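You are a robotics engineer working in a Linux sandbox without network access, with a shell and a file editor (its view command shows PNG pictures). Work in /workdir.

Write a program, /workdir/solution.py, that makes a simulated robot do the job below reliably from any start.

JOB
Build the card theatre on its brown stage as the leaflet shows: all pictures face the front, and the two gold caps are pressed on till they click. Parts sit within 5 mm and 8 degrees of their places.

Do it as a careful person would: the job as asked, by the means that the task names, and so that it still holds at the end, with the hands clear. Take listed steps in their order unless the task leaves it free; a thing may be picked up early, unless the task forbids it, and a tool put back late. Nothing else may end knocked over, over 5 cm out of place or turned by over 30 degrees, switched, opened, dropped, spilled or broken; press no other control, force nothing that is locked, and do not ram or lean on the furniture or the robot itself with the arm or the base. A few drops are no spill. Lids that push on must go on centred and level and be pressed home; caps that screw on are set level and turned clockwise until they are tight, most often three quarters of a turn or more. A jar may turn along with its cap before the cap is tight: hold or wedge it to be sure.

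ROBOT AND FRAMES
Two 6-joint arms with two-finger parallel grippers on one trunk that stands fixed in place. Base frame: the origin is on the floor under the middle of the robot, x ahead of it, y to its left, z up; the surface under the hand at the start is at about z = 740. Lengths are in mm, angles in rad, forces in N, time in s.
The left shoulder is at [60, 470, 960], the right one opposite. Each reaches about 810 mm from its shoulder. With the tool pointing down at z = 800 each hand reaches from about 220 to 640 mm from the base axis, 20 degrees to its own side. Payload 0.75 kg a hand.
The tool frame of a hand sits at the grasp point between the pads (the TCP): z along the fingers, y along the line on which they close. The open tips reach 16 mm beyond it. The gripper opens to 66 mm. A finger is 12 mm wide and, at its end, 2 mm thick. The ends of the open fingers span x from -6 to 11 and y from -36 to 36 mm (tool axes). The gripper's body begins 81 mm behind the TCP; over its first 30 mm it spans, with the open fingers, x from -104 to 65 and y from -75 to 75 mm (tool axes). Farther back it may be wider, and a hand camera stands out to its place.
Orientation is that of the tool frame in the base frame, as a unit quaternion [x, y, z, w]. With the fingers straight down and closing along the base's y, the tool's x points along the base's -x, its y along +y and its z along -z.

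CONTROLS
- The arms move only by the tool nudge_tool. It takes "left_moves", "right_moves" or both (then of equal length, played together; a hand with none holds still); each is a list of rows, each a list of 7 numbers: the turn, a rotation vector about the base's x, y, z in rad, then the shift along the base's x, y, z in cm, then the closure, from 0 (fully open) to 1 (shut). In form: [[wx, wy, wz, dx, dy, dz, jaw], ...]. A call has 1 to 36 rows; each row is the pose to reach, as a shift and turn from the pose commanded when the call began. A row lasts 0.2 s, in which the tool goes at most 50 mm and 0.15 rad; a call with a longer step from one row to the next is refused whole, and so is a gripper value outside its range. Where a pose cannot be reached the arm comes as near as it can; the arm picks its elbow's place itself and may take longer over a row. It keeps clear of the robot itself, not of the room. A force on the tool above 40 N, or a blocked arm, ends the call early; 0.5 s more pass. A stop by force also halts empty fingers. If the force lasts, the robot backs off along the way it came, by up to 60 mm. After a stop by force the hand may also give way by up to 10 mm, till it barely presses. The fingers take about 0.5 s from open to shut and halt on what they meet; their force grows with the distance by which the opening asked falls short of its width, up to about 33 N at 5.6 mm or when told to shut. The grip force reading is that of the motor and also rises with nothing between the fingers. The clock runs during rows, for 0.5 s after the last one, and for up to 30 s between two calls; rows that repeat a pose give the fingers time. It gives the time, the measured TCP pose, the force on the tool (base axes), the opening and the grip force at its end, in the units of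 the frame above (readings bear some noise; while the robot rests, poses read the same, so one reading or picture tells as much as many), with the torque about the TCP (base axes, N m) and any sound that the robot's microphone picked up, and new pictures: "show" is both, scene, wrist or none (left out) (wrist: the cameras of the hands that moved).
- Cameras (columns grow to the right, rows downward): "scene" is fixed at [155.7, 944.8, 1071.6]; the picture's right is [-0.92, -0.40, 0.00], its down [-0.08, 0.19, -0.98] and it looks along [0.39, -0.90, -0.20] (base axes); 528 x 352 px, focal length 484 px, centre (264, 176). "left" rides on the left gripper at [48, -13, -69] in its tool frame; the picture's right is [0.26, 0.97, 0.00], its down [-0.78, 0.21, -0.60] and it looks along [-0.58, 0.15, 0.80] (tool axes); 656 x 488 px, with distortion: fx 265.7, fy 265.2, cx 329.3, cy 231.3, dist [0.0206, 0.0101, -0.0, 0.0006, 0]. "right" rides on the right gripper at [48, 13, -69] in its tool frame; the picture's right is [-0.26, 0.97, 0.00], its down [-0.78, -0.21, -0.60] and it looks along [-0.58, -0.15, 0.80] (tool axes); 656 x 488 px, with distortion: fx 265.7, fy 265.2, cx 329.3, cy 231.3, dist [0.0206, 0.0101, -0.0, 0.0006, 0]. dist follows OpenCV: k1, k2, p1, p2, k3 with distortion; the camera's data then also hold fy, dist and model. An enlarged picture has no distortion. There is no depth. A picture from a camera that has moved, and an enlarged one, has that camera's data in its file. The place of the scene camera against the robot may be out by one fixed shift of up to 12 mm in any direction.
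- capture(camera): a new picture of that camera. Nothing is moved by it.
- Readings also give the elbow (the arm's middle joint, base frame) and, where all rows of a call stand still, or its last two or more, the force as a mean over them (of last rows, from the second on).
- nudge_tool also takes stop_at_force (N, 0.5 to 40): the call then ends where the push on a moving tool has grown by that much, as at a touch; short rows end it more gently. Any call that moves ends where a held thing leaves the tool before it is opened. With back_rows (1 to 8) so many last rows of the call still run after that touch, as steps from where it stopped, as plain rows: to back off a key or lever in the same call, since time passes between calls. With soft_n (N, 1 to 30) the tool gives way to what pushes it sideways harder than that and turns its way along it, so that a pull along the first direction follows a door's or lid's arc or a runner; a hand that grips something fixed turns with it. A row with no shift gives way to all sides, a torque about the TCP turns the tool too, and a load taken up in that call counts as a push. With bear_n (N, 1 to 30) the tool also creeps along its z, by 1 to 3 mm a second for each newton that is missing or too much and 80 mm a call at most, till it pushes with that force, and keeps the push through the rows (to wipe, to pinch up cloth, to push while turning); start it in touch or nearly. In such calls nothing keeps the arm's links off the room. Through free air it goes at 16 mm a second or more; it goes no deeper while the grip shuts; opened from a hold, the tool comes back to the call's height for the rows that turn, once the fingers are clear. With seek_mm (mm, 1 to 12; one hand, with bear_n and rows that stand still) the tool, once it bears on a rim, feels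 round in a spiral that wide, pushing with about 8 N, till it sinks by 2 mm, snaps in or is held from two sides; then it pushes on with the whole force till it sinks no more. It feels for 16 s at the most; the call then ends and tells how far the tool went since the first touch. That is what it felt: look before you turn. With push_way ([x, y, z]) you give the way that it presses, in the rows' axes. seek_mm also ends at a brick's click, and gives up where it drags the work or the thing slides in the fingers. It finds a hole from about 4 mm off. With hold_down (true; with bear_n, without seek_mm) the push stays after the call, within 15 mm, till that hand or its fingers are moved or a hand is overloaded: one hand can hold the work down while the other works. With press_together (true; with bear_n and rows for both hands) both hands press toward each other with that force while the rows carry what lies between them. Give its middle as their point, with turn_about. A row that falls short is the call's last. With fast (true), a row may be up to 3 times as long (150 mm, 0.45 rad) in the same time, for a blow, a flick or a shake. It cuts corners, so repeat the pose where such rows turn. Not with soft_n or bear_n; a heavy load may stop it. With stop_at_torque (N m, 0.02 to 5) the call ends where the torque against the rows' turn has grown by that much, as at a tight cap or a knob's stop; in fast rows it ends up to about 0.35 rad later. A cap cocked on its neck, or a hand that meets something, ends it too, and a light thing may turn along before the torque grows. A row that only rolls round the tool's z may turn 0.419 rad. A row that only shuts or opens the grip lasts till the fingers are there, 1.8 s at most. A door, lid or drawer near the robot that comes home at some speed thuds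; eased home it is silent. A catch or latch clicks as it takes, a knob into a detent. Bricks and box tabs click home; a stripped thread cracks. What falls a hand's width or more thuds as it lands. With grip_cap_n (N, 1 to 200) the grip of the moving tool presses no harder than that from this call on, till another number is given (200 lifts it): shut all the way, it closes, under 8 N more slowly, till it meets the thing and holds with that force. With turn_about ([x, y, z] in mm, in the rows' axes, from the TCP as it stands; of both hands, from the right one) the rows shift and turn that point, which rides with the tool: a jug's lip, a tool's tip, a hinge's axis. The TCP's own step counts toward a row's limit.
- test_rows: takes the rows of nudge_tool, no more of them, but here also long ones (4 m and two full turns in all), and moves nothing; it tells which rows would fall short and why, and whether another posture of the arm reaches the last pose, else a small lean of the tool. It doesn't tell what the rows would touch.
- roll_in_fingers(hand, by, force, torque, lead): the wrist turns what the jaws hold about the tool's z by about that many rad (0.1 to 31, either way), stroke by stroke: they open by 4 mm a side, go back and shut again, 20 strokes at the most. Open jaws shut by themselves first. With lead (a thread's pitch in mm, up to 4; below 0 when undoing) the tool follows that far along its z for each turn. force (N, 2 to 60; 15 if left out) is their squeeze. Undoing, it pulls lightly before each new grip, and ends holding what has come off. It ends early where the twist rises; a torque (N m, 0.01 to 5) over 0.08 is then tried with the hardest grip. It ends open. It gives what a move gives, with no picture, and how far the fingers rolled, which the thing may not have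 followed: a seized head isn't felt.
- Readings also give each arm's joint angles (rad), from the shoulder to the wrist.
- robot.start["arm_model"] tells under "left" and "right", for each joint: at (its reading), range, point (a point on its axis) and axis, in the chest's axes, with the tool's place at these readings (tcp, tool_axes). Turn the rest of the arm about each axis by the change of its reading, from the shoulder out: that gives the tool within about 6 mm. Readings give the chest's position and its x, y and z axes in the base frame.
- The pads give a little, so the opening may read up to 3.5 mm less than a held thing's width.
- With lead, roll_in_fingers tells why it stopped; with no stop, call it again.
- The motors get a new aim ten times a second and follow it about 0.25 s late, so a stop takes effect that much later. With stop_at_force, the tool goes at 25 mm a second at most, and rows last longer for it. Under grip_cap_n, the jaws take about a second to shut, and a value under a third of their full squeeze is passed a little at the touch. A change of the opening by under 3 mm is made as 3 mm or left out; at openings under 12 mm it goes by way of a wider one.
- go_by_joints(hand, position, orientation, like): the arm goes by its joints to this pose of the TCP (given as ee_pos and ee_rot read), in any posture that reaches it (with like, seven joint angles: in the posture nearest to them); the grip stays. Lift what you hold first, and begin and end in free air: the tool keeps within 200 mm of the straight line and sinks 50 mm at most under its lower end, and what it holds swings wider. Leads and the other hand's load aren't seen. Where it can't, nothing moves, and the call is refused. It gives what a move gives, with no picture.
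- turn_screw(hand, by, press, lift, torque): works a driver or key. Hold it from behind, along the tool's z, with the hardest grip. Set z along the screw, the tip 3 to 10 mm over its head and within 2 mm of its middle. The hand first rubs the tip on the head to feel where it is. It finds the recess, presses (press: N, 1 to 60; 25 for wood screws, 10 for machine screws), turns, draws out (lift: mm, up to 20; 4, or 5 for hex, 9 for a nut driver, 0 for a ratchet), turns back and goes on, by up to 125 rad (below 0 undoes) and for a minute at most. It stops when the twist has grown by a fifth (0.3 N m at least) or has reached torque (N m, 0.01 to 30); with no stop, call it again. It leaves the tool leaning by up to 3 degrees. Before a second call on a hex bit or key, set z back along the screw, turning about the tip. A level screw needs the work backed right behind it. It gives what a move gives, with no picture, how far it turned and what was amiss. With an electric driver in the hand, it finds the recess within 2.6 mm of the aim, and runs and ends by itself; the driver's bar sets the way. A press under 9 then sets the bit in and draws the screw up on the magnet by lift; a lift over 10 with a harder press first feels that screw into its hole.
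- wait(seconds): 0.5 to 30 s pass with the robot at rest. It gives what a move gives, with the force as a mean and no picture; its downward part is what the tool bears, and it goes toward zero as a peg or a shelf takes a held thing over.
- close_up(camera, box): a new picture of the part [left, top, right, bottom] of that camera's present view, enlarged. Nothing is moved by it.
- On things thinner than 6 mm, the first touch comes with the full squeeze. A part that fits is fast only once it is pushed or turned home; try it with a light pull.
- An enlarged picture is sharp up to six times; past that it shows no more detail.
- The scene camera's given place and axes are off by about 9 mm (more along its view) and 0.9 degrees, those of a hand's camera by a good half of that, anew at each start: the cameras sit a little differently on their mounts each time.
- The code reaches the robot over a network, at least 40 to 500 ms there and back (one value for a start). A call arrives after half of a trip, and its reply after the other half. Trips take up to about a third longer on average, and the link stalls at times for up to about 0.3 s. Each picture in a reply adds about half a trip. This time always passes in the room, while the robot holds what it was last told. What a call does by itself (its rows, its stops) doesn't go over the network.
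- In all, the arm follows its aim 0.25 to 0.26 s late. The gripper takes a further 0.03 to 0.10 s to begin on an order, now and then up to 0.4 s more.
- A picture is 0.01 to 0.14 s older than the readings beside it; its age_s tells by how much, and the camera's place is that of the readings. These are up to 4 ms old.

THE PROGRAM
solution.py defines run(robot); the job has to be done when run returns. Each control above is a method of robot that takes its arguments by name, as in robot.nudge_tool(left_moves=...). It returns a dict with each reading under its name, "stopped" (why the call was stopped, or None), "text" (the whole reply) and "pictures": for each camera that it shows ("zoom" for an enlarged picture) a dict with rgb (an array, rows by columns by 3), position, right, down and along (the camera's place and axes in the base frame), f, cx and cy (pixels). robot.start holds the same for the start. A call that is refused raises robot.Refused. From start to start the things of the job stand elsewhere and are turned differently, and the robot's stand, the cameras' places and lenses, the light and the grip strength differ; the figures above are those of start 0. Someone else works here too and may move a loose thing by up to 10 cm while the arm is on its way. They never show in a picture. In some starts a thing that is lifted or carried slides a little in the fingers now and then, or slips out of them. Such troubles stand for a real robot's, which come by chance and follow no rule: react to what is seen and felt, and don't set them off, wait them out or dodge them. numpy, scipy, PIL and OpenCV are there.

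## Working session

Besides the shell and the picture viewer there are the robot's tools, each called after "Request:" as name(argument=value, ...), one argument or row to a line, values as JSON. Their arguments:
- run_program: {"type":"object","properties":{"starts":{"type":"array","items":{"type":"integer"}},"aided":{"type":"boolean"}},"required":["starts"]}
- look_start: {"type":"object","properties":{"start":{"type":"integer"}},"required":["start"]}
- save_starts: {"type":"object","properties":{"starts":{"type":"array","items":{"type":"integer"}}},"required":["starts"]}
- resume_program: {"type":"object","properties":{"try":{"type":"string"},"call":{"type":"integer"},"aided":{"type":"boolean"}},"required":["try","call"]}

Start 0 reads:
t: 0.0
left_ee_pos: [401.3, 261.8, 1045.4]
left_ee_rot: [0.001, 1.0, 0.005, -0.01]
left_wrist_force: [-0.8, -0.2, 0.0]
left_moment: [0.01, 0.03, 0.0]
left_finger_gap: 65.9
left_grip_force: 0.0
left_joint angles: [0.548, 0.152, 0.0, 1.428, 0.002, 1.585, 0.545]
left_elbow: [149.0, 416.0, 1248.1]
right_ee_pos: [341.2, -83.4, 967.0]
right_ee_rot: [-0.003, 1.0, -0.009, -0.007]
right_wrist_force: [0.1, -0.1, -0.2]
right_moment: [-0.05, -0.01, 0.0]
right_finger_gap: 65.9
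right_grip_force: 0.1
right_joint angles: [0.942, 0.452, 0.0, 1.241, 0.002, 1.47, 0.935]
right_elbow: [169.0, -320.8, 1203.9]
chest position: [0.1, -0.0, 960.0]
chest axes: [[1.0, 0.0, 0.0], [0.0, 1.0, 0.0], [0.0, 0.0, 1.0]]
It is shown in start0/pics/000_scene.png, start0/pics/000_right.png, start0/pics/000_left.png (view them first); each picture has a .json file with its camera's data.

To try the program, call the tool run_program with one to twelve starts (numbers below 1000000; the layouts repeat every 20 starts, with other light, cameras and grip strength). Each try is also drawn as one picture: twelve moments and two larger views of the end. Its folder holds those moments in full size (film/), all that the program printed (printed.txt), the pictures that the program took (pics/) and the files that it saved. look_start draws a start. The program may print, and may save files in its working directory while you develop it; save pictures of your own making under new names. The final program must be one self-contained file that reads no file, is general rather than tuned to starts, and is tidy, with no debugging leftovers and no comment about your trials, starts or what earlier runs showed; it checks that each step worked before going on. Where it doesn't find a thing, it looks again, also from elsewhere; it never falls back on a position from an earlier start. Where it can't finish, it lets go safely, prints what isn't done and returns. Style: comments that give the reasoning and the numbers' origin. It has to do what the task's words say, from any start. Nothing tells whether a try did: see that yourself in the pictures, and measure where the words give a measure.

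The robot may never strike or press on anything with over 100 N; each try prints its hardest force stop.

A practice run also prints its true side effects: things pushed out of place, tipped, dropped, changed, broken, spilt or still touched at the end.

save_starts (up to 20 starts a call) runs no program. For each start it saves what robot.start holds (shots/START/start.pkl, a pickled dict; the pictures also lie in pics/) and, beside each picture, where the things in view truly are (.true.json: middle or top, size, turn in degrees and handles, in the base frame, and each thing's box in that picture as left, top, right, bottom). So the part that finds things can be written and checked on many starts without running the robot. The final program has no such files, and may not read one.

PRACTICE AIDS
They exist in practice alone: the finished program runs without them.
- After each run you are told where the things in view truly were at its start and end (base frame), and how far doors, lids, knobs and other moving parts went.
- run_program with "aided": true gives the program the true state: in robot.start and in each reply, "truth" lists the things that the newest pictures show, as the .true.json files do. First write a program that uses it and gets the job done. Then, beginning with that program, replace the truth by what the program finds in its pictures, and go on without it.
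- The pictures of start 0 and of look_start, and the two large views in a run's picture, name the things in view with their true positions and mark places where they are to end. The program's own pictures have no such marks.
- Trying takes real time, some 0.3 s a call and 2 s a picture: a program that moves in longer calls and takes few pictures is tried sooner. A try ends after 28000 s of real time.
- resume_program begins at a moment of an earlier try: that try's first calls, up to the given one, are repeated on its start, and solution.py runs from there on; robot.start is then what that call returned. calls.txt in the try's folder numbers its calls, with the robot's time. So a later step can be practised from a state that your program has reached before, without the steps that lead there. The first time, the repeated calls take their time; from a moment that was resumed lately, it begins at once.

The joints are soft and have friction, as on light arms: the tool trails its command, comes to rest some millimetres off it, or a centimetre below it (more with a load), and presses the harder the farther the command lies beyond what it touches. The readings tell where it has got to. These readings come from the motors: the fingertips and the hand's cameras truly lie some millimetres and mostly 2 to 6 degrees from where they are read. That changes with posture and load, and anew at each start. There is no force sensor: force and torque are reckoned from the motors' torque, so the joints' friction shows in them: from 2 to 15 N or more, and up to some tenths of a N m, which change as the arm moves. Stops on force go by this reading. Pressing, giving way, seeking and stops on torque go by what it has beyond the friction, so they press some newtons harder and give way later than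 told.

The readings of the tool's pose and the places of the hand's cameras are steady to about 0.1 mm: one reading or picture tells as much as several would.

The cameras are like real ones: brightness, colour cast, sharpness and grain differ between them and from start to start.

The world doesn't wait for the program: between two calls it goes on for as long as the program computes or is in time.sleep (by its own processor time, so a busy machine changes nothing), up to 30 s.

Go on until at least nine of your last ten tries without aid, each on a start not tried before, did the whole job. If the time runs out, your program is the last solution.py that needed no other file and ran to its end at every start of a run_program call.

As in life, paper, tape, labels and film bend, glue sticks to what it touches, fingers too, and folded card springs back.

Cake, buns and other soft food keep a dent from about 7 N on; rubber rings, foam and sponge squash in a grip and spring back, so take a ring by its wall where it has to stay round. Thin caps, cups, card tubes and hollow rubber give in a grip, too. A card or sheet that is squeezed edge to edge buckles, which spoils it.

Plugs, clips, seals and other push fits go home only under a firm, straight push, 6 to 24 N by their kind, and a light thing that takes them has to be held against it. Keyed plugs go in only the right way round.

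```bash
cd /workdir && ls -laR . | head -50 && cat start0/pics/*.json && nproc && free -g && python3 -c "import cv2, numpy, scipy; print(cv2.__version__, numpy.__version__, scipy.__version__)"
```

```text
.:
total 16
drwxr-xr-x  4 agent agent 4096 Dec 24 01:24 .
drwxr-xr-x 22 root  root  4096 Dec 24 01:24 ..
drwxr-xr-x  2 agent agent 4096 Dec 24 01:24 pics
drwxr-xr-x  3 agent agent 4096 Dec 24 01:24 start0

./pics:
total 8
drwxr-xr-x 2 agent agent 4096 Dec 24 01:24 .
drwxr-xr-x 4 agent agent 4096 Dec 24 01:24 ..

./start0:
total 12
drwxr-xr-x 3 agent agent 4096 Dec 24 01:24 .
drwxr-xr-x 4 agent agent 4096 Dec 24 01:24 ..
drwxr-xr-x 2 agent agent 4096 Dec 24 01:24 pics

./start0/pics:
total 1212
drwxr-xr-x 2 agent agent   4096 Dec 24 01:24 .
drwxr-xr-x 3 agent agent   4096 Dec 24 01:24 ..
-rw-r--r-- 1 agent agent    269 Jan  1  1970 000_left.json
-rw-r--r-- 1 agent agent 471954 Jan  1  1970 000_left.png
-rw-r--r-- 1 agent agent    272 Jan  1  1970 000_right.json
-rw-r--r-- 1 agent agent 449481 Jan  1  1970 000_right.png
-rw-r--r-- 1 agent agent    197 Jan  1  1970 000_scene.json
-rw-r--r-- 1 agent agent 291915 Jan  1  1970 000_scene.png
{"position": [354.8, 248.1, 1115.4], "right": [-0.2542, 0.967, 0.0159], "down": [0.788, 0.1976, 0.5831], "along": [0.5607, 0.1608, -0.8123], "f": 265.7, "cx": 329.3, "cy": 231.3, "fy": 265.2, "dist": [0.0206, 0.0101, -0.0, 0.0006, 0], "model": "radial", "age_s": 0.024}{"position": [293.3, -69.3, 1037.0], "right": [0.2509, 0.9679, -0.0193], "down": [0.785, -0.1918, 0.5891], "along": [0.5664, -0.1629, -0.8078], "f": 265.7, "cx": 329.3, "cy": 231.3, "fy": 265.2, "dist": [0.0206, 0.0101, -0.0, 0.0006, 0], "model": "radial", "age_s": 0.026}{"position": [155.7, 944.8, 1071.6], "right": [-0.9164, -0.4001, 0.0], "down": [-0.0815, 0.1866, -0.9791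], "along": [0.3918, -0.8973, -0.2036], "f": 483.6, "cx": 264.0, "cy": 176.0, "age_s": 0.037}2
               total        used        free      shared  buff/cache   available
Mem:               3           0           3           0           0           3
Swap:              0           0           0
4.12.0 2.3.5 1.16.1
```

View /workdir/start0/pics/000_scene.png

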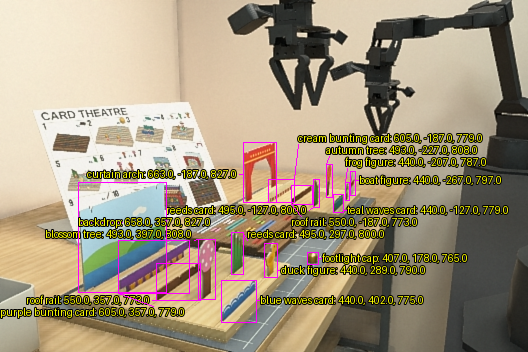

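View /workdir/start0/pics/000_right.png

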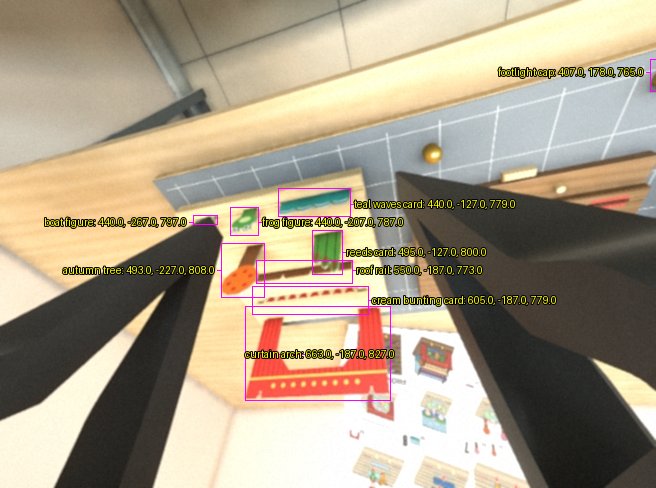

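View /workdir/start0/pics/000_left.png

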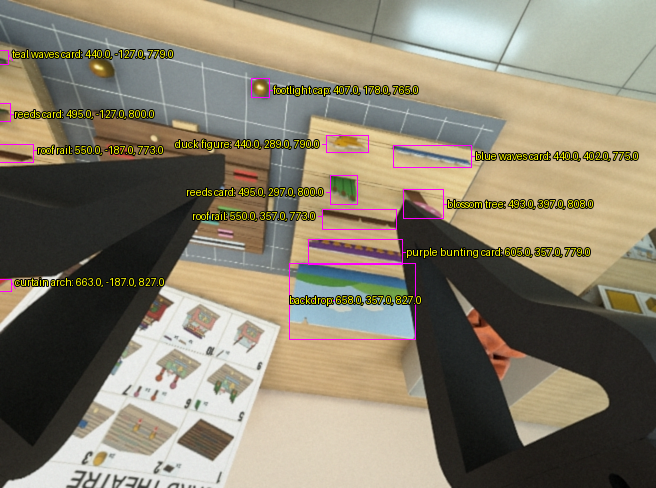

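Request:
save_starts(
  starts=[0,1,2,3,4,5,6,7,8,9],
)

```text
shots/0: start.pkl, pics/000_scene.true.json, pics/000_right.true.json, pics/000_left.true.json
shots/1: start.pkl, pics/000_scene.true.json, pics/000_right.true.json, pics/000_left.true.json
shots/2: start.pkl, pics/000_scene.true.json, pics/000_right.true.json, pics/000_left.true.json
shots/3: start.pkl, pics/000_scene.true.json, pics/000_right.true.json, pics/000_left.true.json
shots/4: start.pkl, pics/000_scene.true.json, pics/000_right.true.json, pics/000_left.true.json
shots/5: start.pkl, pics/000_scene.true.json, pics/000_right.true.json, pics/000_left.true.json
shots/6: start.pkl, pics/000_scene.true.json, pics/000_right.true.json, pics/000_left.true.json
shots/7: start.pkl, pics/000_scene.true.json, pics/000_right.true.json, pics/000_left.true.json
shots/8: start.pkl, pics/000_scene.true.json, pics/000_right.true.json, pics/000_left.true.json
shots/9: start.pkl, pics/000_scene.true.json, pics/000_right.true.json, pics/000_left.true.json
```

Request:
look_start(
  start=1,
)

```text
t: 0.0
left_ee_pos: [352.0, 8.0, 965.7]
left_ee_rot: [0.004, 1.0, 0.01, -0.007]
left_wrist_force: [-0.1, 0.2, -0.9]
left_moment: [-0.02, 0.01, 0.02]
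left_finger_gap: 65.9
left_grip_force: 0.0
left_joint angles: [1.007, 0.78, 0.0, 0.675, 0.002, 1.71, 1.0]
left_elbow: [195.1, 256.0, 1131.0]
right_ee_pos: [453.2, -341.0, 1002.6]
right_ee_rot: [-0.001, 1.0, -0.003, -0.01]
right_wrist_force: [0.1, -0.4, 0.0]
right_moment: [-0.01, 0.01, 0.03]
right_finger_gap: 65.9
right_grip_force: 0.0
right_joint angles: [0.318, 0.208, 0.0, 1.492, 0.0, 1.461, 0.314]
right_elbow: [174.1, -432.1, 1241.0]
chest position: [0.0, 0.0, 960.2]
chest axes: [[1.0, 0.0, 0.0], [0.0, 1.0, 0.0], [0.0, 0.0, 1.0]]
pictures: runs/002_start1/pics/000_scene.png, runs/002_start1/pics/000_right.png, runs/002_start1/pics/000_left.png
```

```bash
cd /workdir && ls shots/0 shots/0/pics && cat shots/0/pics/000_scene.true.json && echo && cat shots/0/pics/000_left.true.json && python3 -c "
import pickle
d=pickle.load(open('shots/0/start.pkl','rb'))
for k,v in d.items():
    if k=='pictures':
        for c,p in v.items(): print(c,{a:(b if a!='rgb' else b.shape) for a,b in p.items()})
    else: print(k,repr(v))
"
```

```text
shots/0:
pics
start.pkl

shots/0/pics:
000_left.json
000_left.png
000_left.true.json
000_right.json
000_right.png
000_right.true.json
000_scene.json
000_scene.png
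000_scene.true.json
{"time_s": 0.0, "things": [{"name": "blue waves card", "centre": [440.0, 402.0, 775.0], "size": [100.0, 2.0, 30.0], "yaw": -90.0, "tilt": 0, "foot_top_z": [760.0, 790.0], "box": [221, 280, 256, 322]}, {"name": "teal waves card", "centre": [440.0, -127.0, 779.0], "size": [80.0, 2.0, 38.0], "yaw": -90.0, "tilt": 0, "foot_top_z": [760.0, 798.0], "box": [333, 194, 343, 212]}, {"name": "duck figure", "centre": [440.0, 289.0, 790.0], "size": [49.0, 2.0, 61.0], "yaw": -90.0, "tilt": 0, "foot_top_z": [760.0, 821.0], "box": [264, 243, 277, 277]}, {"name": "frog figure", "centre": [440.0, -207.0, 787.0], "size": [29.0, 2.0, 55.0], "yaw": -90.0, "tilt": 0, "foot_top_z": [760.0, 815.0], "box": [345, 182, 349, 200]}, {"name": "boat figure", "centre": [440.0, -267.0, 797.0], "size": [48.0, 2.0, 74.0], "yaw": -90.0, "tilt": 0, "foot_top_z": [760.0, 834.0], "box": [350, 171, 355, 195]}, {"name": "reeds card", "centre": [495.0, 297.0, 800.0], "size": [34.0, 2.0, 80.0], "yaw": -90.0, "tilt": 0, "foot_top_z": [760.0, 840.0], "box": [231, 232, 243, 274]}, {"name": "reeds card", "centre": [495.0, -127.0, 800.0], "size": [34.0, 2.0, 80.0], "yaw": -90.0, "tilt": 0, "foot_top_z": [760.0, 840.0], "box": [313, 179, 319, 207]}, {"name": "blossom tree", "centre": [493.0, 397.0, 808.0], "size": [42.0, 2.0, 95.0], "yaw": -90.0, "tilt": 2, "foot_top_z": [760.0, 855.0], "box": [198, 239, 215, 299]}, {"name": "autumn tree", "centre": [493.0, -227.0, 808.0], "size": [42.0, 2.0, 95.0], "yaw": -90.0, "tilt": 2, "foot_top_z": [760.0, 855.0], "box": [326, 164, 332, 197]}, {"name": "backdrop", "centre": [658.0, 357.0, 827.0], "size": [200.0, 2.0, 135.0], "yaw": -90.0, "tilt": 1, "foot_top_z": [760.0, 895.0], "box": [78, 182, 166, 292]}, {"name": "curtain arch", "centre": [663.0, -187.0, 827.0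], "size": [200.0, 2.0, 135.0], "yaw": -90.0, "tilt": 2, "foot_top_z": [760.0, 895.0], "box": [243, 142, 276, 202]}, {"name": "roof rail", "centre": [550.0, 357.0, 773.0], "size": [156.0, 2.0, 27.0], "yaw": -90.0, "tilt": 0, "foot_top_z": [760.0, 787.0], "box": [156, 263, 200, 300]}, {"name": "roof rail", "centre": [550.0, -187.0, 773.0], "size": [156.0, 2.0, 27.0], "yaw": -90.0, "tilt": 0, "foot_top_z": [760.0, 787.0], "box": [291, 185, 312, 204]}, {"name": "purple bunting card", "centre": [605.0, 357.0, 779.0], "size": [180.0, 2.0, 38.0], "yaw": -90.0, "tilt": 0, "foot_top_z": [760.0, 798.0], "box": [118, 240, 189, 293]}, {"name": "cream bunting card", "centre": [605.0, -187.0, 779.0], "size": [180.0, 2.0, 38.0], "yaw": -90.0, "tilt": 0, "foot_top_z": [760.0, 798.0], "box": [268, 179, 294, 202]}, {"name": "footlight cap", "centre": [407.0, 178.0, 765.0], "size": [18.0, 18.0, 18.0], "yaw": -80.0, "tilt": 0, "foot_top_z": [756.0, 774.0], "box": [307, 252, 318, 264]}]}
{"time_s": 0.0, "things": [{"name": "blue waves card", "centre": [440.0, 402.0, 775.0], "size": [100.0, 2.0, 30.0], "yaw": -90.0, "tilt": 0, "foot_top_z": [760.0, 790.0], "box": [393, 145, 471, 167]}, {"name": "teal waves card", "centre": [440.0, -127.0, 779.0], "size": [80.0, 2.0, 38.0], "yaw": -90.0, "tilt": 0, "foot_top_z": [760.0, 798.0], "box": [-36, 50, 8, 64]}, {"name": "duck figure", "centre": [440.0, 289.0, 790.0], "size": [49.0, 2.0, 61.0], "yaw": -90.0, "tilt": 0, "foot_top_z": [760.0, 821.0], "box": [326, 135, 368, 152]}, {"name": "frog figure", "centre": [440.0, -207.0, 787.0], "size": [29.0, 2.0, 55.0], "yaw": -90.0, "tilt": 0, "foot_top_z": [760.0, 815.0]}, {"name": "boat figure", "centre": [440.0, -267.0, 797.0], "size": [48.0, 2.0, 74.0], "yaw": -90.0, "tilt": 0, "foot_top_z": [760.0, 834.0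]}, {"name": "reeds card", "centre": [495.0, 297.0, 800.0], "size": [34.0, 2.0, 80.0], "yaw": -90.0, "tilt": 0, "foot_top_z": [760.0, 840.0], "box": [330, 175, 357, 204]}, {"name": "reeds card", "centre": [495.0, -127.0, 800.0], "size": [34.0, 2.0, 80.0], "yaw": -90.0, "tilt": 0, "foot_top_z": [760.0, 840.0], "box": [-32, 103, 10, 121]}, {"name": "blossom tree", "centre": [493.0, 397.0, 808.0], "size": [42.0, 2.0, 95.0], "yaw": -90.0, "tilt": 2, "foot_top_z": [760.0, 855.0], "box": [403, 189, 443, 218]}, {"name": "autumn tree", "centre": [493.0, -227.0, 808.0], "size": [42.0, 2.0, 95.0], "yaw": -90.0, "tilt": 2, "foot_top_z": [760.0, 855.0]}, {"name": "backdrop", "centre": [658.0, 357.0, 827.0], "size": [200.0, 2.0, 135.0], "yaw": -90.0, "tilt": 1, "foot_top_z": [760.0, 895.0], "box": [289, 263, 415, 339]}, {"name": "curtain arch", "centre": [663.0, -187.0, 827.0], "size": [200.0, 2.0, 135.0], "yaw": -90.0, "tilt": 2, "foot_top_z": [760.0, 895.0], "box": [-30, 279, 11, 291]}, {"name": "roof rail", "centre": [550.0, 357.0, 773.0], "size": [156.0, 2.0, 27.0], "yaw": -90.0, "tilt": 0, "foot_top_z": [760.0, 787.0], "box": [322, 209, 396, 229]}, {"name": "roof rail", "centre": [550.0, -187.0, 773.0], "size": [156.0, 2.0, 27.0], "yaw": -90.0, "tilt": 0, "foot_top_z": [760.0, 787.0], "box": [-30, 144, 33, 162]}, {"name": "purple bunting card", "centre": [605.0, 357.0, 779.0], "size": [180.0, 2.0, 38.0], "yaw": -90.0, "tilt": 0, "foot_top_z": [760.0, 798.0], "box": [308, 239, 402, 264]}, {"name": "cream bunting card", "centre": [605.0, -187.0, 779.0], "size": [180.0, 2.0, 38.0], "yaw": -90.0, "tilt": 0, "foot_top_z": [760.0, 798.0]}, {"name": "footlight cap", "centre": [407.0, 178.0, 765.0], "size": [18.0, 18.0, 18.0], "yaw": -80.0, "tilt": 0, "foot_top_z": [756.0, 774.0], "box":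 [251, 78, 269, 97]}]}stopped None
text 't: 0.0\nleft_ee_pos: [401.3, 261.8, 1045.4]\nleft_ee_rot: [0.001, 1.0, 0.005, -0.01]\nleft_wrist_force: [-0.8, -0.2, 0.0]\nleft_moment: [0.01, 0.03, 0.0]\nleft_finger_gap: 65.9\nleft_grip_force: 0.0\nleft_joint angles: [0.548, 0.152, 0.0, 1.428, 0.002, 1.585, 0.545]\nleft_elbow: [149.0, 416.0, 1248.1]\nright_ee_pos: [341.2, -83.4, 967.0]\nright_ee_rot: [-0.003, 1.0, -0.009, -0.007]\nright_wrist_force: [0.1, -0.1, -0.2]\nright_moment: [-0.05, -0.01, 0.0]\nright_finger_gap: 65.9\nright_grip_force: 0.1\nright_joint angles: [0.942, 0.452, 0.0, 1.241, 0.002, 1.47, 0.935]\nright_elbow: [169.0, -320.8, 1203.9]\nchest position: [0.1, -0.0, 960.0]\nchest axes: [[1.0, 0.0, 0.0], [0.0, 1.0, 0.0], [0.0, 0.0, 1.0]]'
t 0.0
left_ee_pos [401.3, 261.8, 1045.4]
left_ee_rot [0.001, 1.0, 0.005, -0.01]
left_wrist_force [-0.8, -0.2, 0.0]
left_moment [0.01, 0.03, 0.0]
left_finger_gap 65.9
left_grip_force 0.0
left_joint angles [0.548, 0.152, 0.0, 1.428, 0.002, 1.585, 0.545]
left_elbow [149.0, 416.0, 1248.1]
right_ee_pos [341.2, -83.4, 967.0]
right_ee_rot [-0.003, 1.0, -0.009, -0.007]
right_wrist_force [0.1, -0.1, -0.2]
right_moment [-0.05, -0.01, 0.0]
right_finger_gap 65.9
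right_grip_force 0.1
right_joint angles [0.942, 0.452, 0.0, 1.241, 0.002, 1.47, 0.935]
right_elbow [169.0, -320.8, 1203.9]
chest position [0.1, -0.0, 960.0]
chest axes [[1.0, 0.0, 0.0], [0.0, 1.0, 0.0], [0.0, 0.0, 1.0]]
scene {'position': array([ 155.7,  944.8, 1071.6]), 'right': array([-0.9164, -0.4001,  0.    ]), 'down': array([-0.0815,  0.1866, -0.9791]), 'along': array([ 0.3918, -0.8973, -0.2036]), 'f': 483.6, 'cx': 264.0, 'cy': 176.0, 'age_s': 0.037, 'rgb': (352, 528, 3)}
right {'position': array([ 293.3,  -69.3, 1037. ]), 'right': array([ 0.2509,  0.9679, -0.0193]), 'down': array([ 0.785 , -0.1918,  0.5891]), 'along': array([ 0.5664, -0.1629, -0.8078]), 'f': 265.7, 'cx': 329.3, 'cy': 231.3, 'fy': 265.2, 'dist': array([ 0.0206,  0.0101, -0.    ,  0.0006,  0.    ]), 'model': 'radial', 'age_s': 0.026, 'rgb': (488, 656, 3)}
left {'position': array([ 354.8,  248.1, 1115.4]), 'right': array([-0.2542,  0.967 ,  0.0159]), 'down': array([0.788 , 0.1976, 0.5831]), 'along': array([ 0.5607,  0.1608, -0.8123]), 'f': 265.7, 'cx': 329.3, 'cy': 231.3, 'fy': 265.2, 'dist': array([ 0.0206,  0.0101, -0.    ,  0.0006,  0.    ]), 'model': 'radial', 'age_s': 0.024, 'rgb': (488, 656, 3)}
arm_model {'left': {'at': [0.54734, 0.15219, 0.0, 1.42681, 0.00157, 1.58546, 0.54507], 'range': [[-3.05433, 3.05433], [-1.81514, 1.22173], [0.0, 0.0], [0.03491, 3.10669], [-3.05433, 3.05433], [-1.8326, 2.19911], [-3.05433, 3.05433]], 'point': [[60.0, 470.0, -48.0], [60.0, 470.0, 0.0], [60.0, 470.0, 0.0], [149.1, 415.7, 287.5], [319.9, 311.6, 285.9], [405.3, 259.6, 285.0], [403.1, 260.7, 180.3]], 'axis': [[0.0, 0.0, -1.0], [0.5204, 0.8539, 0.0], [0.0, 0.0, 0.0], [0.5204, 0.8539, 0.0], [-0.8539, 0.5203, 0.0082], [0.5204, 0.854, -0.0016], [0.0204, -0.0105, 0.9997]], 'slides': [False, False, False, False, False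, False, False], 'tcp': [401.3, 261.7, 85.4], 'tool_axes': [[-0.9998, 0.0012, 0.0196], [0.0014, 0.9999, 0.0105], [-0.0196, 0.0105, -0.9998]]}, 'right': {'at': [0.94178, 0.45256, 0.0, 1.2418, 0.00105, 1.46922, 0.9355], 'range': [[-3.05433, 3.05433], [-1.81514, 1.22173], [0.0, 0.0], [0.03491, 3.10669], [-3.05433, 3.05433], [-1.8326, 2.19911], [-3.05433, 3.05433]], 'point': [[60.0, -470.0, -48.1], [60.0, -470.0, 0.0], [60.0, -470.0, 0.0], [168.7, -320.6, 243.8], [285.5, -160.1, 219.1], [343.9, -79.9, 206.8], [342.4, -81.7, 102.1]], 'axis': [[0.0, 0.0, 1.0], [-0.8086, 0.5884, 0.0], [0.0, 0.0, 0.0], [-0.8086, 0.5884, 0.0], [0.5839, 0.8024, -0.1233], [-0.8085, 0.5885, 0.0011], [-0.0138, -0.0172, -0.9998]], 'slides': [False, False, False, False, False, False, False], 'tcp': [341.2, -83.3, 7.1], 'tool_axes': [[-0.9999, -0.0052, 0.0131], [-0.0055, 0.9998, -0.0171], [-0.0131, -0.0172, -0.9998]]}}
```

View /workdir/runs/002_start1/pics/000_scene.png

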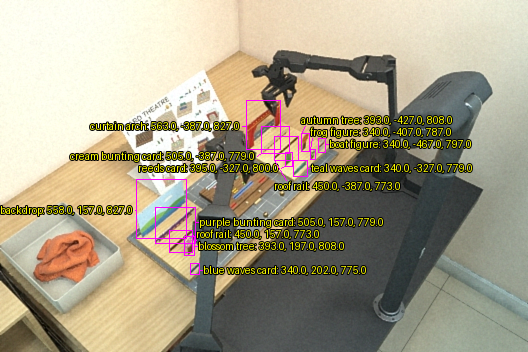

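Request:
save_starts(
  starts=[10,11,12,13,14,15,16,17,18,19],
)

```text
shots/10: start.pkl, pics/000_scene.true.json, pics/000_right.true.json, pics/000_left.true.json
shots/11: start.pkl, pics/000_scene.true.json, pics/000_right.true.json, pics/000_left.true.json
shots/12: start.pkl, pics/000_scene.true.json, pics/000_right.true.json, pics/000_left.true.json
shots/13: start.pkl, pics/000_scene.true.json, pics/000_right.true.json, pics/000_left.true.json
shots/14: start.pkl, pics/000_scene.true.json, pics/000_right.true.json, pics/000_left.true.json
shots/15: start.pkl, pics/000_scene.true.json, pics/000_right.true.json, pics/000_left.true.json
shots/16: start.pkl, pics/000_scene.true.json, pics/000_right.true.json, pics/000_left.true.json
shots/17: start.pkl, pics/000_scene.true.json, pics/000_right.true.json, pics/000_left.true.json
shots/18: start.pkl, pics/000_scene.true.json, pics/000_right.true.json, pics/000_left.true.json
shots/19: start.pkl, pics/000_scene.true.json, pics/000_right.true.json, pics/000_left.true.json
```

```bash
cd /workdir && cat > /tmp/a.py <<'E'
import json,pickle,glob,numpy as np,cv2
for s in range(20):
    T={}
    for c in ['scene','left','right']:
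        j=json.load(open(f'shots/{s}/pics/000_{c}.true.json'))
        for k in j:
            if k not in('time_s','things'): print('extra',k,j[k])
        for t in j['things']:
            T[(t['name'],tuple(t['centre']))]=t
    d=pickle.load(open(f'shots/{s}/start.pkl','rb'))
    print('==',s,d['left_ee_pos'],d['right_ee_pos'],d['chest position'],d['pictures']['scene']['position'],d['pictures']['scene']['f'],d['pictures']['scene']['rgb'].shape,d['pictures']['left']['rgb'].shape,d['pictures']['left']['f'],d['pictures']['left']['dist'])
    print('; '.join(f"{k[0]} {[int(x) for x in k[1]]} {int(t['yaw'])}" for k,t in sorted(T.items())))
for c in ['scene','left','right']:
    ims=[cv2.resize(pickle.load(open(f'shots/{s}/start.pkl','rb'))['pictures'][c]['rgb'],(400,280),interpolation=cv2.INTER_AREA) for s in range(20)]
    im=np.vstack([np.hstack(ims[i*5:i*5+5]) for i in range(4)])
    cv2.imwrite(f'/tmp/m_{c}.png',im[:,:,::-1])
E
python3 /tmp/a.py
```

```text
== 0 [401.3, 261.8, 1045.4] [341.2, -83.4, 967.0] [0.1, -0.0, 960.0] [ 155.7  944.8 1071.6] 483.6 (352, 528, 3) (488, 656, 3) 265.7 [ 0.0206  0.0101 -0.      0.0006  0.    ]
autumn tree [493, -227, 808] -90; backdrop [658, 357, 827] -90; blossom tree [493, 397, 808] -90; blue waves card [440, 402, 775] -90; boat figure [440, -267, 797] -90; cream bunting card [605, -187, 779] -90; curtain arch [663, -187, 827] -90; duck figure [440, 289, 790] -90; footlight cap [407, 178, 765] -80; frog figure [440, -207, 787] -90; purple bunting card [605, 357, 779] -90; reeds card [495, -127, 800] -90; reeds card [495, 297, 800] -90; roof rail [550, -187, 773] -90; roof rail [550, 357, 773] -90; teal waves card [440, -127, 779] -90
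== 1 [352.0, 8.0, 965.7] [453.2, -341.0, 1002.6] [0.0, 0.0, 960.2] [-348.9  738.3 2090.7] 483.6 (352, 528, 3) (488, 656, 3) 265.7 [ 0.0206  0.0101 -0.      0.0006  0.    ]
autumn tree [393, -427, 808] -90; backdrop [558, 157, 827] -90; blossom tree [393, 197, 808] -90; blue waves card [340, 202, 775] -90; boat figure [340, -467, 797] -90; cream bunting card [505, -387, 779] -90; curtain arch [563, -387, 827] -90; duck figure [340, 89, 790] -90; footlight cap [309, -85, 765] -170; frog figure [340, -407, 787] -90; purple bunting card [505, 157, 779] -90; reeds card [395, -327, 800] -90; reeds card [395, 97, 800] -90; roof rail [450, -387, 773] -90; roof rail [450, 157, 773] -90; teal waves card [340, -327, 779] -90
== 2 [345.5, 71.9, 1022.8] [372.6, -187.2, 1021.8] [0.1, -0.1, 960.0] [ 548.8  612.4 1542.7] 381.7 (352, 528, 3) (488, 656, 3) 265.7 [ 0.0206  0.0101 -0.      0.0006  0.    ]
autumn tree [543, -377, 808] -90; backdrop [708, 207, 827] -90; blossom tree [543, 247, 808] -90; blue waves card [490, 252, 775] -90; cream bunting card [655, -337, 779] -90; curtain arch [713, -337, 827] -90; duck figure [490, 139, 790] -90; footlight cap [460, 27, 765] 95; footlight cap [475, -138, 765] 69; purple bunting card [655, 207, 779] -90; reeds card [545, -277, 800] -90; reeds card [545, 147, 800] -90; roof rail [600, -337, 773] -90; roof rail [600, 207, 773] -90; teal waves card [490, -277, 779] -90; theatre board [600, -65, 757] -90
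== 3 [371.5, 190.7, 1012.7] [333.7, -114.5, 1046.8] [-0.3, 0.1, 959.9] [ 255.  -103.4 2119.1] 483.6 (352, 528, 3) (488, 656, 3) 265.7 [ 0.0206  0.0101 -0.      0.0006  0.    ]
autumn tree [543, -277, 808] -90; backdrop [708, 307, 827] -90; blossom tree [543, 347, 808] -90; blue waves card [490, 352, 775] -90; boat figure [490, -317, 797] -90; cream bunting card [655, -237, 779] -90; curtain arch [713, -237, 827] -90; duck figure [490, 239, 790] -90; footlight cap [475, 119, 765] -90; frog figure [490, -257, 787] -90; purple bunting card [655, 307, 779] -90; reeds card [545, -177, 800] -90; reeds card [545, 247, 800] -90; roof rail [600, -237, 773] -90; roof rail [600, 307, 773] -90; teal waves card [490, -177, 779] -90
== 4 [319.3, 721.9, 980.9] [271.3, -100.7, 1080.1] [0.0, -0.1, 959.8] [ 254.1  810.  1671.1] 483.6 (352, 528, 3) (488, 656, 3) 265.7 [ 0.0206  0.0101 -0.      0.0006  0.    ]
autumn tree [543, -277, 808] -90; backdrop [708, 307, 827] -90; blossom tree [543, 347, 808] -90; blue waves card [490, 352, 775] -90; boat figure [490, -317, 797] -90; cream bunting card [655, -237, 779] -90; curtain arch [713, -237, 827] -90; duck figure [490, 239, 790] -90; footlight cap [476, 68, 765] 57; frog figure [490, -257, 787] -90; purple bunting card [655, 307, 779] -90; reeds card [545, -177, 800] -90; reeds card [545, 247, 800] -90; roof rail [600, -237, 773] -90; roof rail [600, 307, 773] -90; teal waves card [490, -177, 779] -90
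== 5 [342.9, 82.1, 966.9] [421.1, -319.0, 1000.6] [-0.0, 0.1, 960.0] [ 363.5 -653.8 1664.8] 347.3 (352, 528, 3) (488, 656, 3) 265.7 [ 0.0206  0.0101 -0.      0.0006  0.    ]
autumn tree [443, -427, 808] -90; backdrop [608, 157, 827] -90; blossom tree [443, 197, 808] -90; blue waves card [390, 202, 775] -90; boat figure [390, -467, 797] -90; cream bunting card [555, -387, 779] -90; curtain arch [613, -387, 827] -90; duck figure [390, 89, 790] -90; footlight cap [375, -31, 765] -90; frog figure [390, -407, 787] -90; purple bunting card [555, 157, 779] -90; reeds card [445, -327, 800] -90; reeds card [445, 97, 800] -90; roof rail [500, -387, 773] -90; roof rail [500, 157, 773] -90; teal waves card [390, -327, 779] -90
== 6 [330.5, 125.2, 1001.7] [322.3, -144.4, 1002.8] [-0.0, 0.0, 960.0] [ 328.7  756.7 1451.1] 420.2 (352, 528, 3) (488, 656, 3) 265.7 [ 0.0206  0.0101 -0.      0.0006  0.    ]
autumn tree [443, -327, 808] -90; backdrop [608, 257, 827] -90; blossom tree [443, 297, 808] -90; blue waves card [390, 302, 775] -90; boat figure [390, -367, 797] -90; cream bunting card [555, -287, 779] -90; curtain arch [613, -287, 827] -90; duck figure [390, 189, 790] -90; footlight cap [375, 69, 765] -90; frog figure [390, -307, 787] -90; purple bunting card [555, 257, 779] -90; reeds card [445, -227, 800] -90; reeds card [445, 197, 800] -90; roof rail [500, -287, 773] -90; roof rail [500, 257, 773] -90; teal waves card [390, -227, 779] -90
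== 7 [343.9, 79.1, 1003.2] [349.0, -295.0, 1002.8] [-0.3, 0.0, 960.0] [ 144.9  687.9 1901.4] 483.6 (352, 528, 3) (488, 656, 3) 265.7 [ 0.0206  0.0101 -0.      0.0006  0.    ]
autumn tree [393, -377, 808] -90; backdrop [558, 207, 827] -90; blossom tree [393, 247, 808] -90; blue waves card [340, 252, 775] -90; boat figure [340, -417, 797] -90; cream bunting card [505, -337, 779] -90; curtain arch [563, -337, 827] -90; duck figure [340, 139, 790] -90; footlight cap [321, -25, 765] -21; frog figure [340, -357, 787] -90; purple bunting card [505, 207, 779] -90; reeds card [395, -277, 800] -90; reeds card [395, 147, 800] -90; roof rail [450, -337, 773] -90; roof rail [450, 207, 773] -90; teal waves card [340, -277, 779] -90
== 8 [325.4, 137.5, 1025.5] [324.5, -138.3, 1003.4] [-0.1, 0.2, 960.0] [-239.1  730.9 1615. ] 483.6 (352, 528, 3) (488, 656, 3) 265.7 [ 0.0206  0.0101 -0.      0.0006  0.    ]
autumn tree [443, -327, 808] -90; backdrop [608, 257, 827] -90; blossom tree [443, 297, 808] -90; blue waves card [390, 302, 775] -90; boat figure [390, -367, 797] -90; cream bunting card [555, -287, 779] -90; curtain arch [613, -287, 827] -90; duck figure [390, 189, 790] -90; footlight cap [356, 78, 765] -117; frog figure [390, -307, 787] -90; purple bunting card [555, 257, 779] -90; reeds card [445, -227, 800] -90; reeds card [445, 197, 800] -90; roof rail [500, -287, 773] -90; roof rail [500, 257, 773] -90; teal waves card [390, -227, 779] -90
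== 9 [280.6, 69.5, 1044.9] [302.9, -183.3, 1097.9] [0.1, 0.2, 959.9] [-376.6  825.9 2076.2] 483.6 (352, 528, 3) (488, 656, 3) 265.7 [ 0.0206  0.0101 -0.      0.0006  0.    ]
autumn tree [343, -377, 808] -90; backdrop [508, 207, 827] -90; blossom tree [343, 247, 808] -90; blue waves card [290, 252, 775] -90; boat figure [290, -417, 797] -90; cream bunting card [455, -337, 779] -90; curtain arch [513, -337, 827] -90; duck figure [290, 139, 790] -90; footlight cap [270, -38, 765] -38; frog figure [290, -357, 787] -90; purple bunting card [455, 207, 779] -90; reeds card [345, -277, 800] -90; reeds card [345, 147, 800] -90; roof rail [400, -337, 773] -90; roof rail [400, 207, 773] -90; teal waves card [290, -277, 779] -90
== 10 [358.2, 215.6, 1063.2] [272.8, -94.3, 1080.2] [-0.2, 0.2, 960.2] [-640.  1368.2 2213.3] 483.6 (352, 528, 3) (488, 656, 3) 265.7 [ 0.0206  0.0101 -0.      0.0006  0.    ]
autumn tree [443, -227, 808] -90; backdrop [608, 357, 827] -90; blossom tree [443, 397, 808] -90; blue waves card [390, 402, 775] -90; boat figure [390, -267, 797] -90; cream bunting card [555, -187, 779] -90; curtain arch [613, -187, 827] -90; duck figure [390, 289, 790] -90; footlight cap [375, 169, 765] -90; frog figure [390, -207, 787] -90; purple bunting card [555, 357, 779] -90; reeds card [445, -127, 800] -90; reeds card [445, 297, 800] -90; roof rail [500, -187, 773] -90; roof rail [500, 357, 773] -90; teal waves card [390, -127, 779] -90
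== 11 [349.3, 50.0, 999.5] [366.7, -199.1, 1000.7] [0.0, -0.2, 959.9] [ 335.2  647.2 1414.6] 390.3 (352, 528, 3) (488, 656, 3) 265.7 [ 0.0206  0.0101 -0.      0.0006  0.    ]
autumn tree [493, -377, 808] -90; backdrop [658, 207, 827] -90; blossom tree [493, 247, 808] -90; blue waves card [440, 252, 775] -90; boat figure [440, -417, 797] -90; cream bunting card [605, -337, 779] -90; curtain arch [663, -337, 827] -90; duck figure [440, 139, 790] -90; footlight cap [417, -22, 765] 55; frog figure [440, -357, 787] -90; purple bunting card [605, 207, 779] -90; reeds card [495, -277, 800] -90; reeds card [495, 147, 800] -90; roof rail [550, -337, 773] -90; roof rail [550, 207, 773] -90; teal waves card [440, -277, 779] -90
== 12 [318.3, 722.5, 978.8] [326.6, -133.1, 1027.6] [0.1, -0.1, 960.0] [ 286.1  721.9 1756.6] 465.0 (352, 528, 3) (488, 656, 3) 265.7 [ 0.0206  0.0101 -0.      0.0006  0.    ]
autumn tree [543, -277, 808] -90; backdrop [708, 307, 827] -90; blossom tree [543, 347, 808] -90; blue waves card [490, 352, 775] -90; boat figure [490, -317, 797] -90; cream bunting card [655, -237, 779] -90; curtain arch [713, -237, 827] -90; duck figure [490, 239, 790] -90; footlight cap [460, 75, 765] -153; frog figure [490, -257, 787] -90; purple bunting card [655, 307, 779] -90; reeds card [545, -177, 800] -90; reeds card [545, 247, 800] -90; roof rail [600, -237, 773] -90; roof rail [600, 307, 773] -90; teal waves card [490, -177, 779] -90
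== 13 [385.8, 158.8, 967.7] [326.6, -132.2, 990.8] [0.0, -0.0, 960.0] [ 154.3  556.7 1595.5] 365.6 (352, 528, 3) (488, 656, 3) 265.7 [ 0.0206  0.0101 -0.      0.0006  0.    ]
autumn tree [443, -327, 808] -90; backdrop [608, 257, 827] -90; blossom tree [443, 297, 808] -90; blue waves card [390, 302, 775] -90; boat figure [390, -367, 797] -90; cream bunting card [555, -287, 779] -90; curtain arch [613, -287, 827] -90; duck figure [390, 189, 790] -90; footlight cap [375, 69, 765] -90; frog figure [390, -307, 787] -90; purple bunting card [555, 257, 779] -90; reeds card [445, -227, 800] -90; reeds card [445, 197, 800] -90; roof rail [500, -287, 773] -90; roof rail [500, 257, 773] -90; teal waves card [390, -227, 779] -90
== 14 [436.0, 277.9, 997.2] [345.4, -67.5, 1020.5] [-0.1, -0.1, 960.0] [ -83.7  559.4 1959.1] 483.6 (352, 528, 3) (488, 656, 3) 265.7 [ 0.0206  0.0101 -0.      0.0006  0.    ]
autumn tree [443, -227, 808] -90; backdrop [608, 357, 827] -90; blossom tree [443, 397, 808] -90; blue waves card [390, 402, 775] -90; boat figure [390, -267, 797] -90; cream bunting card [555, -187, 779] -90; curtain arch [613, -187, 827] -90; duck figure [390, 289, 790] -90; footlight cap [366, 165, 765] -112; frog figure [390, -207, 787] -90; purple bunting card [555, 357, 779] -90; reeds card [445, -127, 800] -90; reeds card [445, 297, 800] -90; roof rail [500, -187, 773] -90; roof rail [500, 357, 773] -90; teal waves card [390, -127, 779] -90
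== 15 [266.3, 116.0, 1084.1] [263.4, -119.7, 1075.3] [-0.1, -0.0, 960.0] [ 241.   587.9 1555.9] 376.7 (352, 528, 3) (488, 656, 3) 265.7 [ 0.0206  0.0101 -0.      0.0006  0.    ]
autumn tree [493, -277, 808] -90; backdrop [658, 307, 827] -90; blossom tree [493, 347, 808] -90; blue waves card [440, 352, 775] -90; boat figure [440, -317, 797] -90; cream bunting card [605, -237, 779] -90; curtain arch [663, -237, 827] -90; duck figure [440, 239, 790] -90; footlight cap [425, 119, 765] -90; frog figure [440, -257, 787] -90; purple bunting card [605, 307, 779] -90; reeds card [495, -177, 800] -90; reeds card [495, 247, 800] -90; roof rail [550, -237, 773] -90; roof rail [550, 307, 773] -90; teal waves card [440, -177, 779] -90
== 16 [340.9, 93.2, 1015.2] [355.8, -219.3, 1044.3] [0.0, 0.1, 959.9] [  74.3 -455.  1586.4] 380.1 (352, 528, 3) (488, 656, 3) 265.7 [ 0.0206  0.0101 -0.      0.0006  0.    ]
autumn tree [493, -327, 808] -90; backdrop [658, 257, 827] -90; blue waves card [440, 302, 775] -90; boat figure [440, -367, 797] -90; cream bunting card [605, -287, 779] -90; curtain arch [663, -287, 827] -90; duck figure [440, 189, 790] -90; footlight cap [425, -99, 765] -90; footlight cap [425, 69, 765] -90; frog figure [440, -307, 787] -90; purple bunting card [605, 257, 779] -90; reeds card [495, -227, 800] -90; reeds card [495, 197, 800] -90; roof rail [550, -287, 773] -90; roof rail [550, 257, 773] -90; teal waves card [440, -227, 779] -90
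== 17 [361.0, 210.7, 1011.4] [398.9, -120.0, 966.7] [0.0, 0.1, 960.0] [ 142.7  709.2 1432.4] 391.7 (352, 528, 3) (488, 656, 3) 265.7 [ 0.0206  0.0101 -0.      0.0006  0.    ]
autumn tree [393, -277, 808] -90; backdrop [558, 307, 827] -90; blossom tree [393, 347, 808] -90; blue waves card [340, 352, 775] -90; boat figure [340, -317, 797] -90; cream bunting card [505, -237, 779] -90; curtain arch [563, -237, 827] -90; duck figure [340, 239, 790] -90; footlight cap [308, 139, 765] 68; frog figure [340, -257, 787] -90; purple bunting card [505, 307, 779] -90; reeds card [395, -177, 800] -90; reeds card [395, 247, 800] -90; roof rail [450, -237, 773] -90; roof rail [450, 307, 773] -90; teal waves card [340, -177, 779] -90
== 18 [324.3, 141.0, 1028.4] [337.9, -101.1, 1024.8] [-0.0, -0.1, 960.0] [-438.6 1040.6 1883.6] 483.6 (352, 528, 3) (488, 656, 3) 265.7 [ 0.0206  0.0101 -0.      0.0006  0.    ]
autumn tree [393, -277, 808] -90; backdrop [558, 307, 827] -90; blossom tree [393, 347, 808] -90; blue waves card [340, 352, 775] -90; boat figure [340, -317, 797] -90; cream bunting card [505, -237, 779] -90; curtain arch [563, -237, 827] -90; duck figure [340, 239, 790] -90; footlight cap [325, 119, 765] -90; frog figure [340, -257, 787] -90; purple bunting card [505, 307, 779] -90; reeds card [395, -177, 800] -90; reeds card [395, 247, 800] -90; roof rail [450, -237, 773] -90; roof rail [450, 307, 773] -90; teal waves card [340, -177, 779] -90
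== 19 [351.9, 20.6, 991.9] [309.9, -325.6, 1082.4] [0.1, -0.2, 960.0] [-279.5  900.4 2027.4] 483.6 (352, 528, 3) (488, 656, 3) 265.7 [ 0.0206  0.0101 -0.      0.0006  0.    ]
autumn tree [343, -427, 808] -90; backdrop [508, 157, 827] -90; blossom tree [343, 197, 808] -90; blue waves card [290, 202, 775] -90; boat figure [290, -467, 797] -90; cream bunting card [455, -387, 779] -90; curtain arch [513, -387, 827] -90; duck figure [290, 89, 790] -90; footlight cap [275, -31, 765] -90; frog figure [290, -407, 787] -90; purple bunting card [455, 157, 779] -90; reeds card [345, -327, 800] -90; reeds card [345, 97, 800] -90; roof rail [400, -387, 773] -90; roof rail [400, 157, 773] -90; teal waves card [290, -327, 779] -90
```

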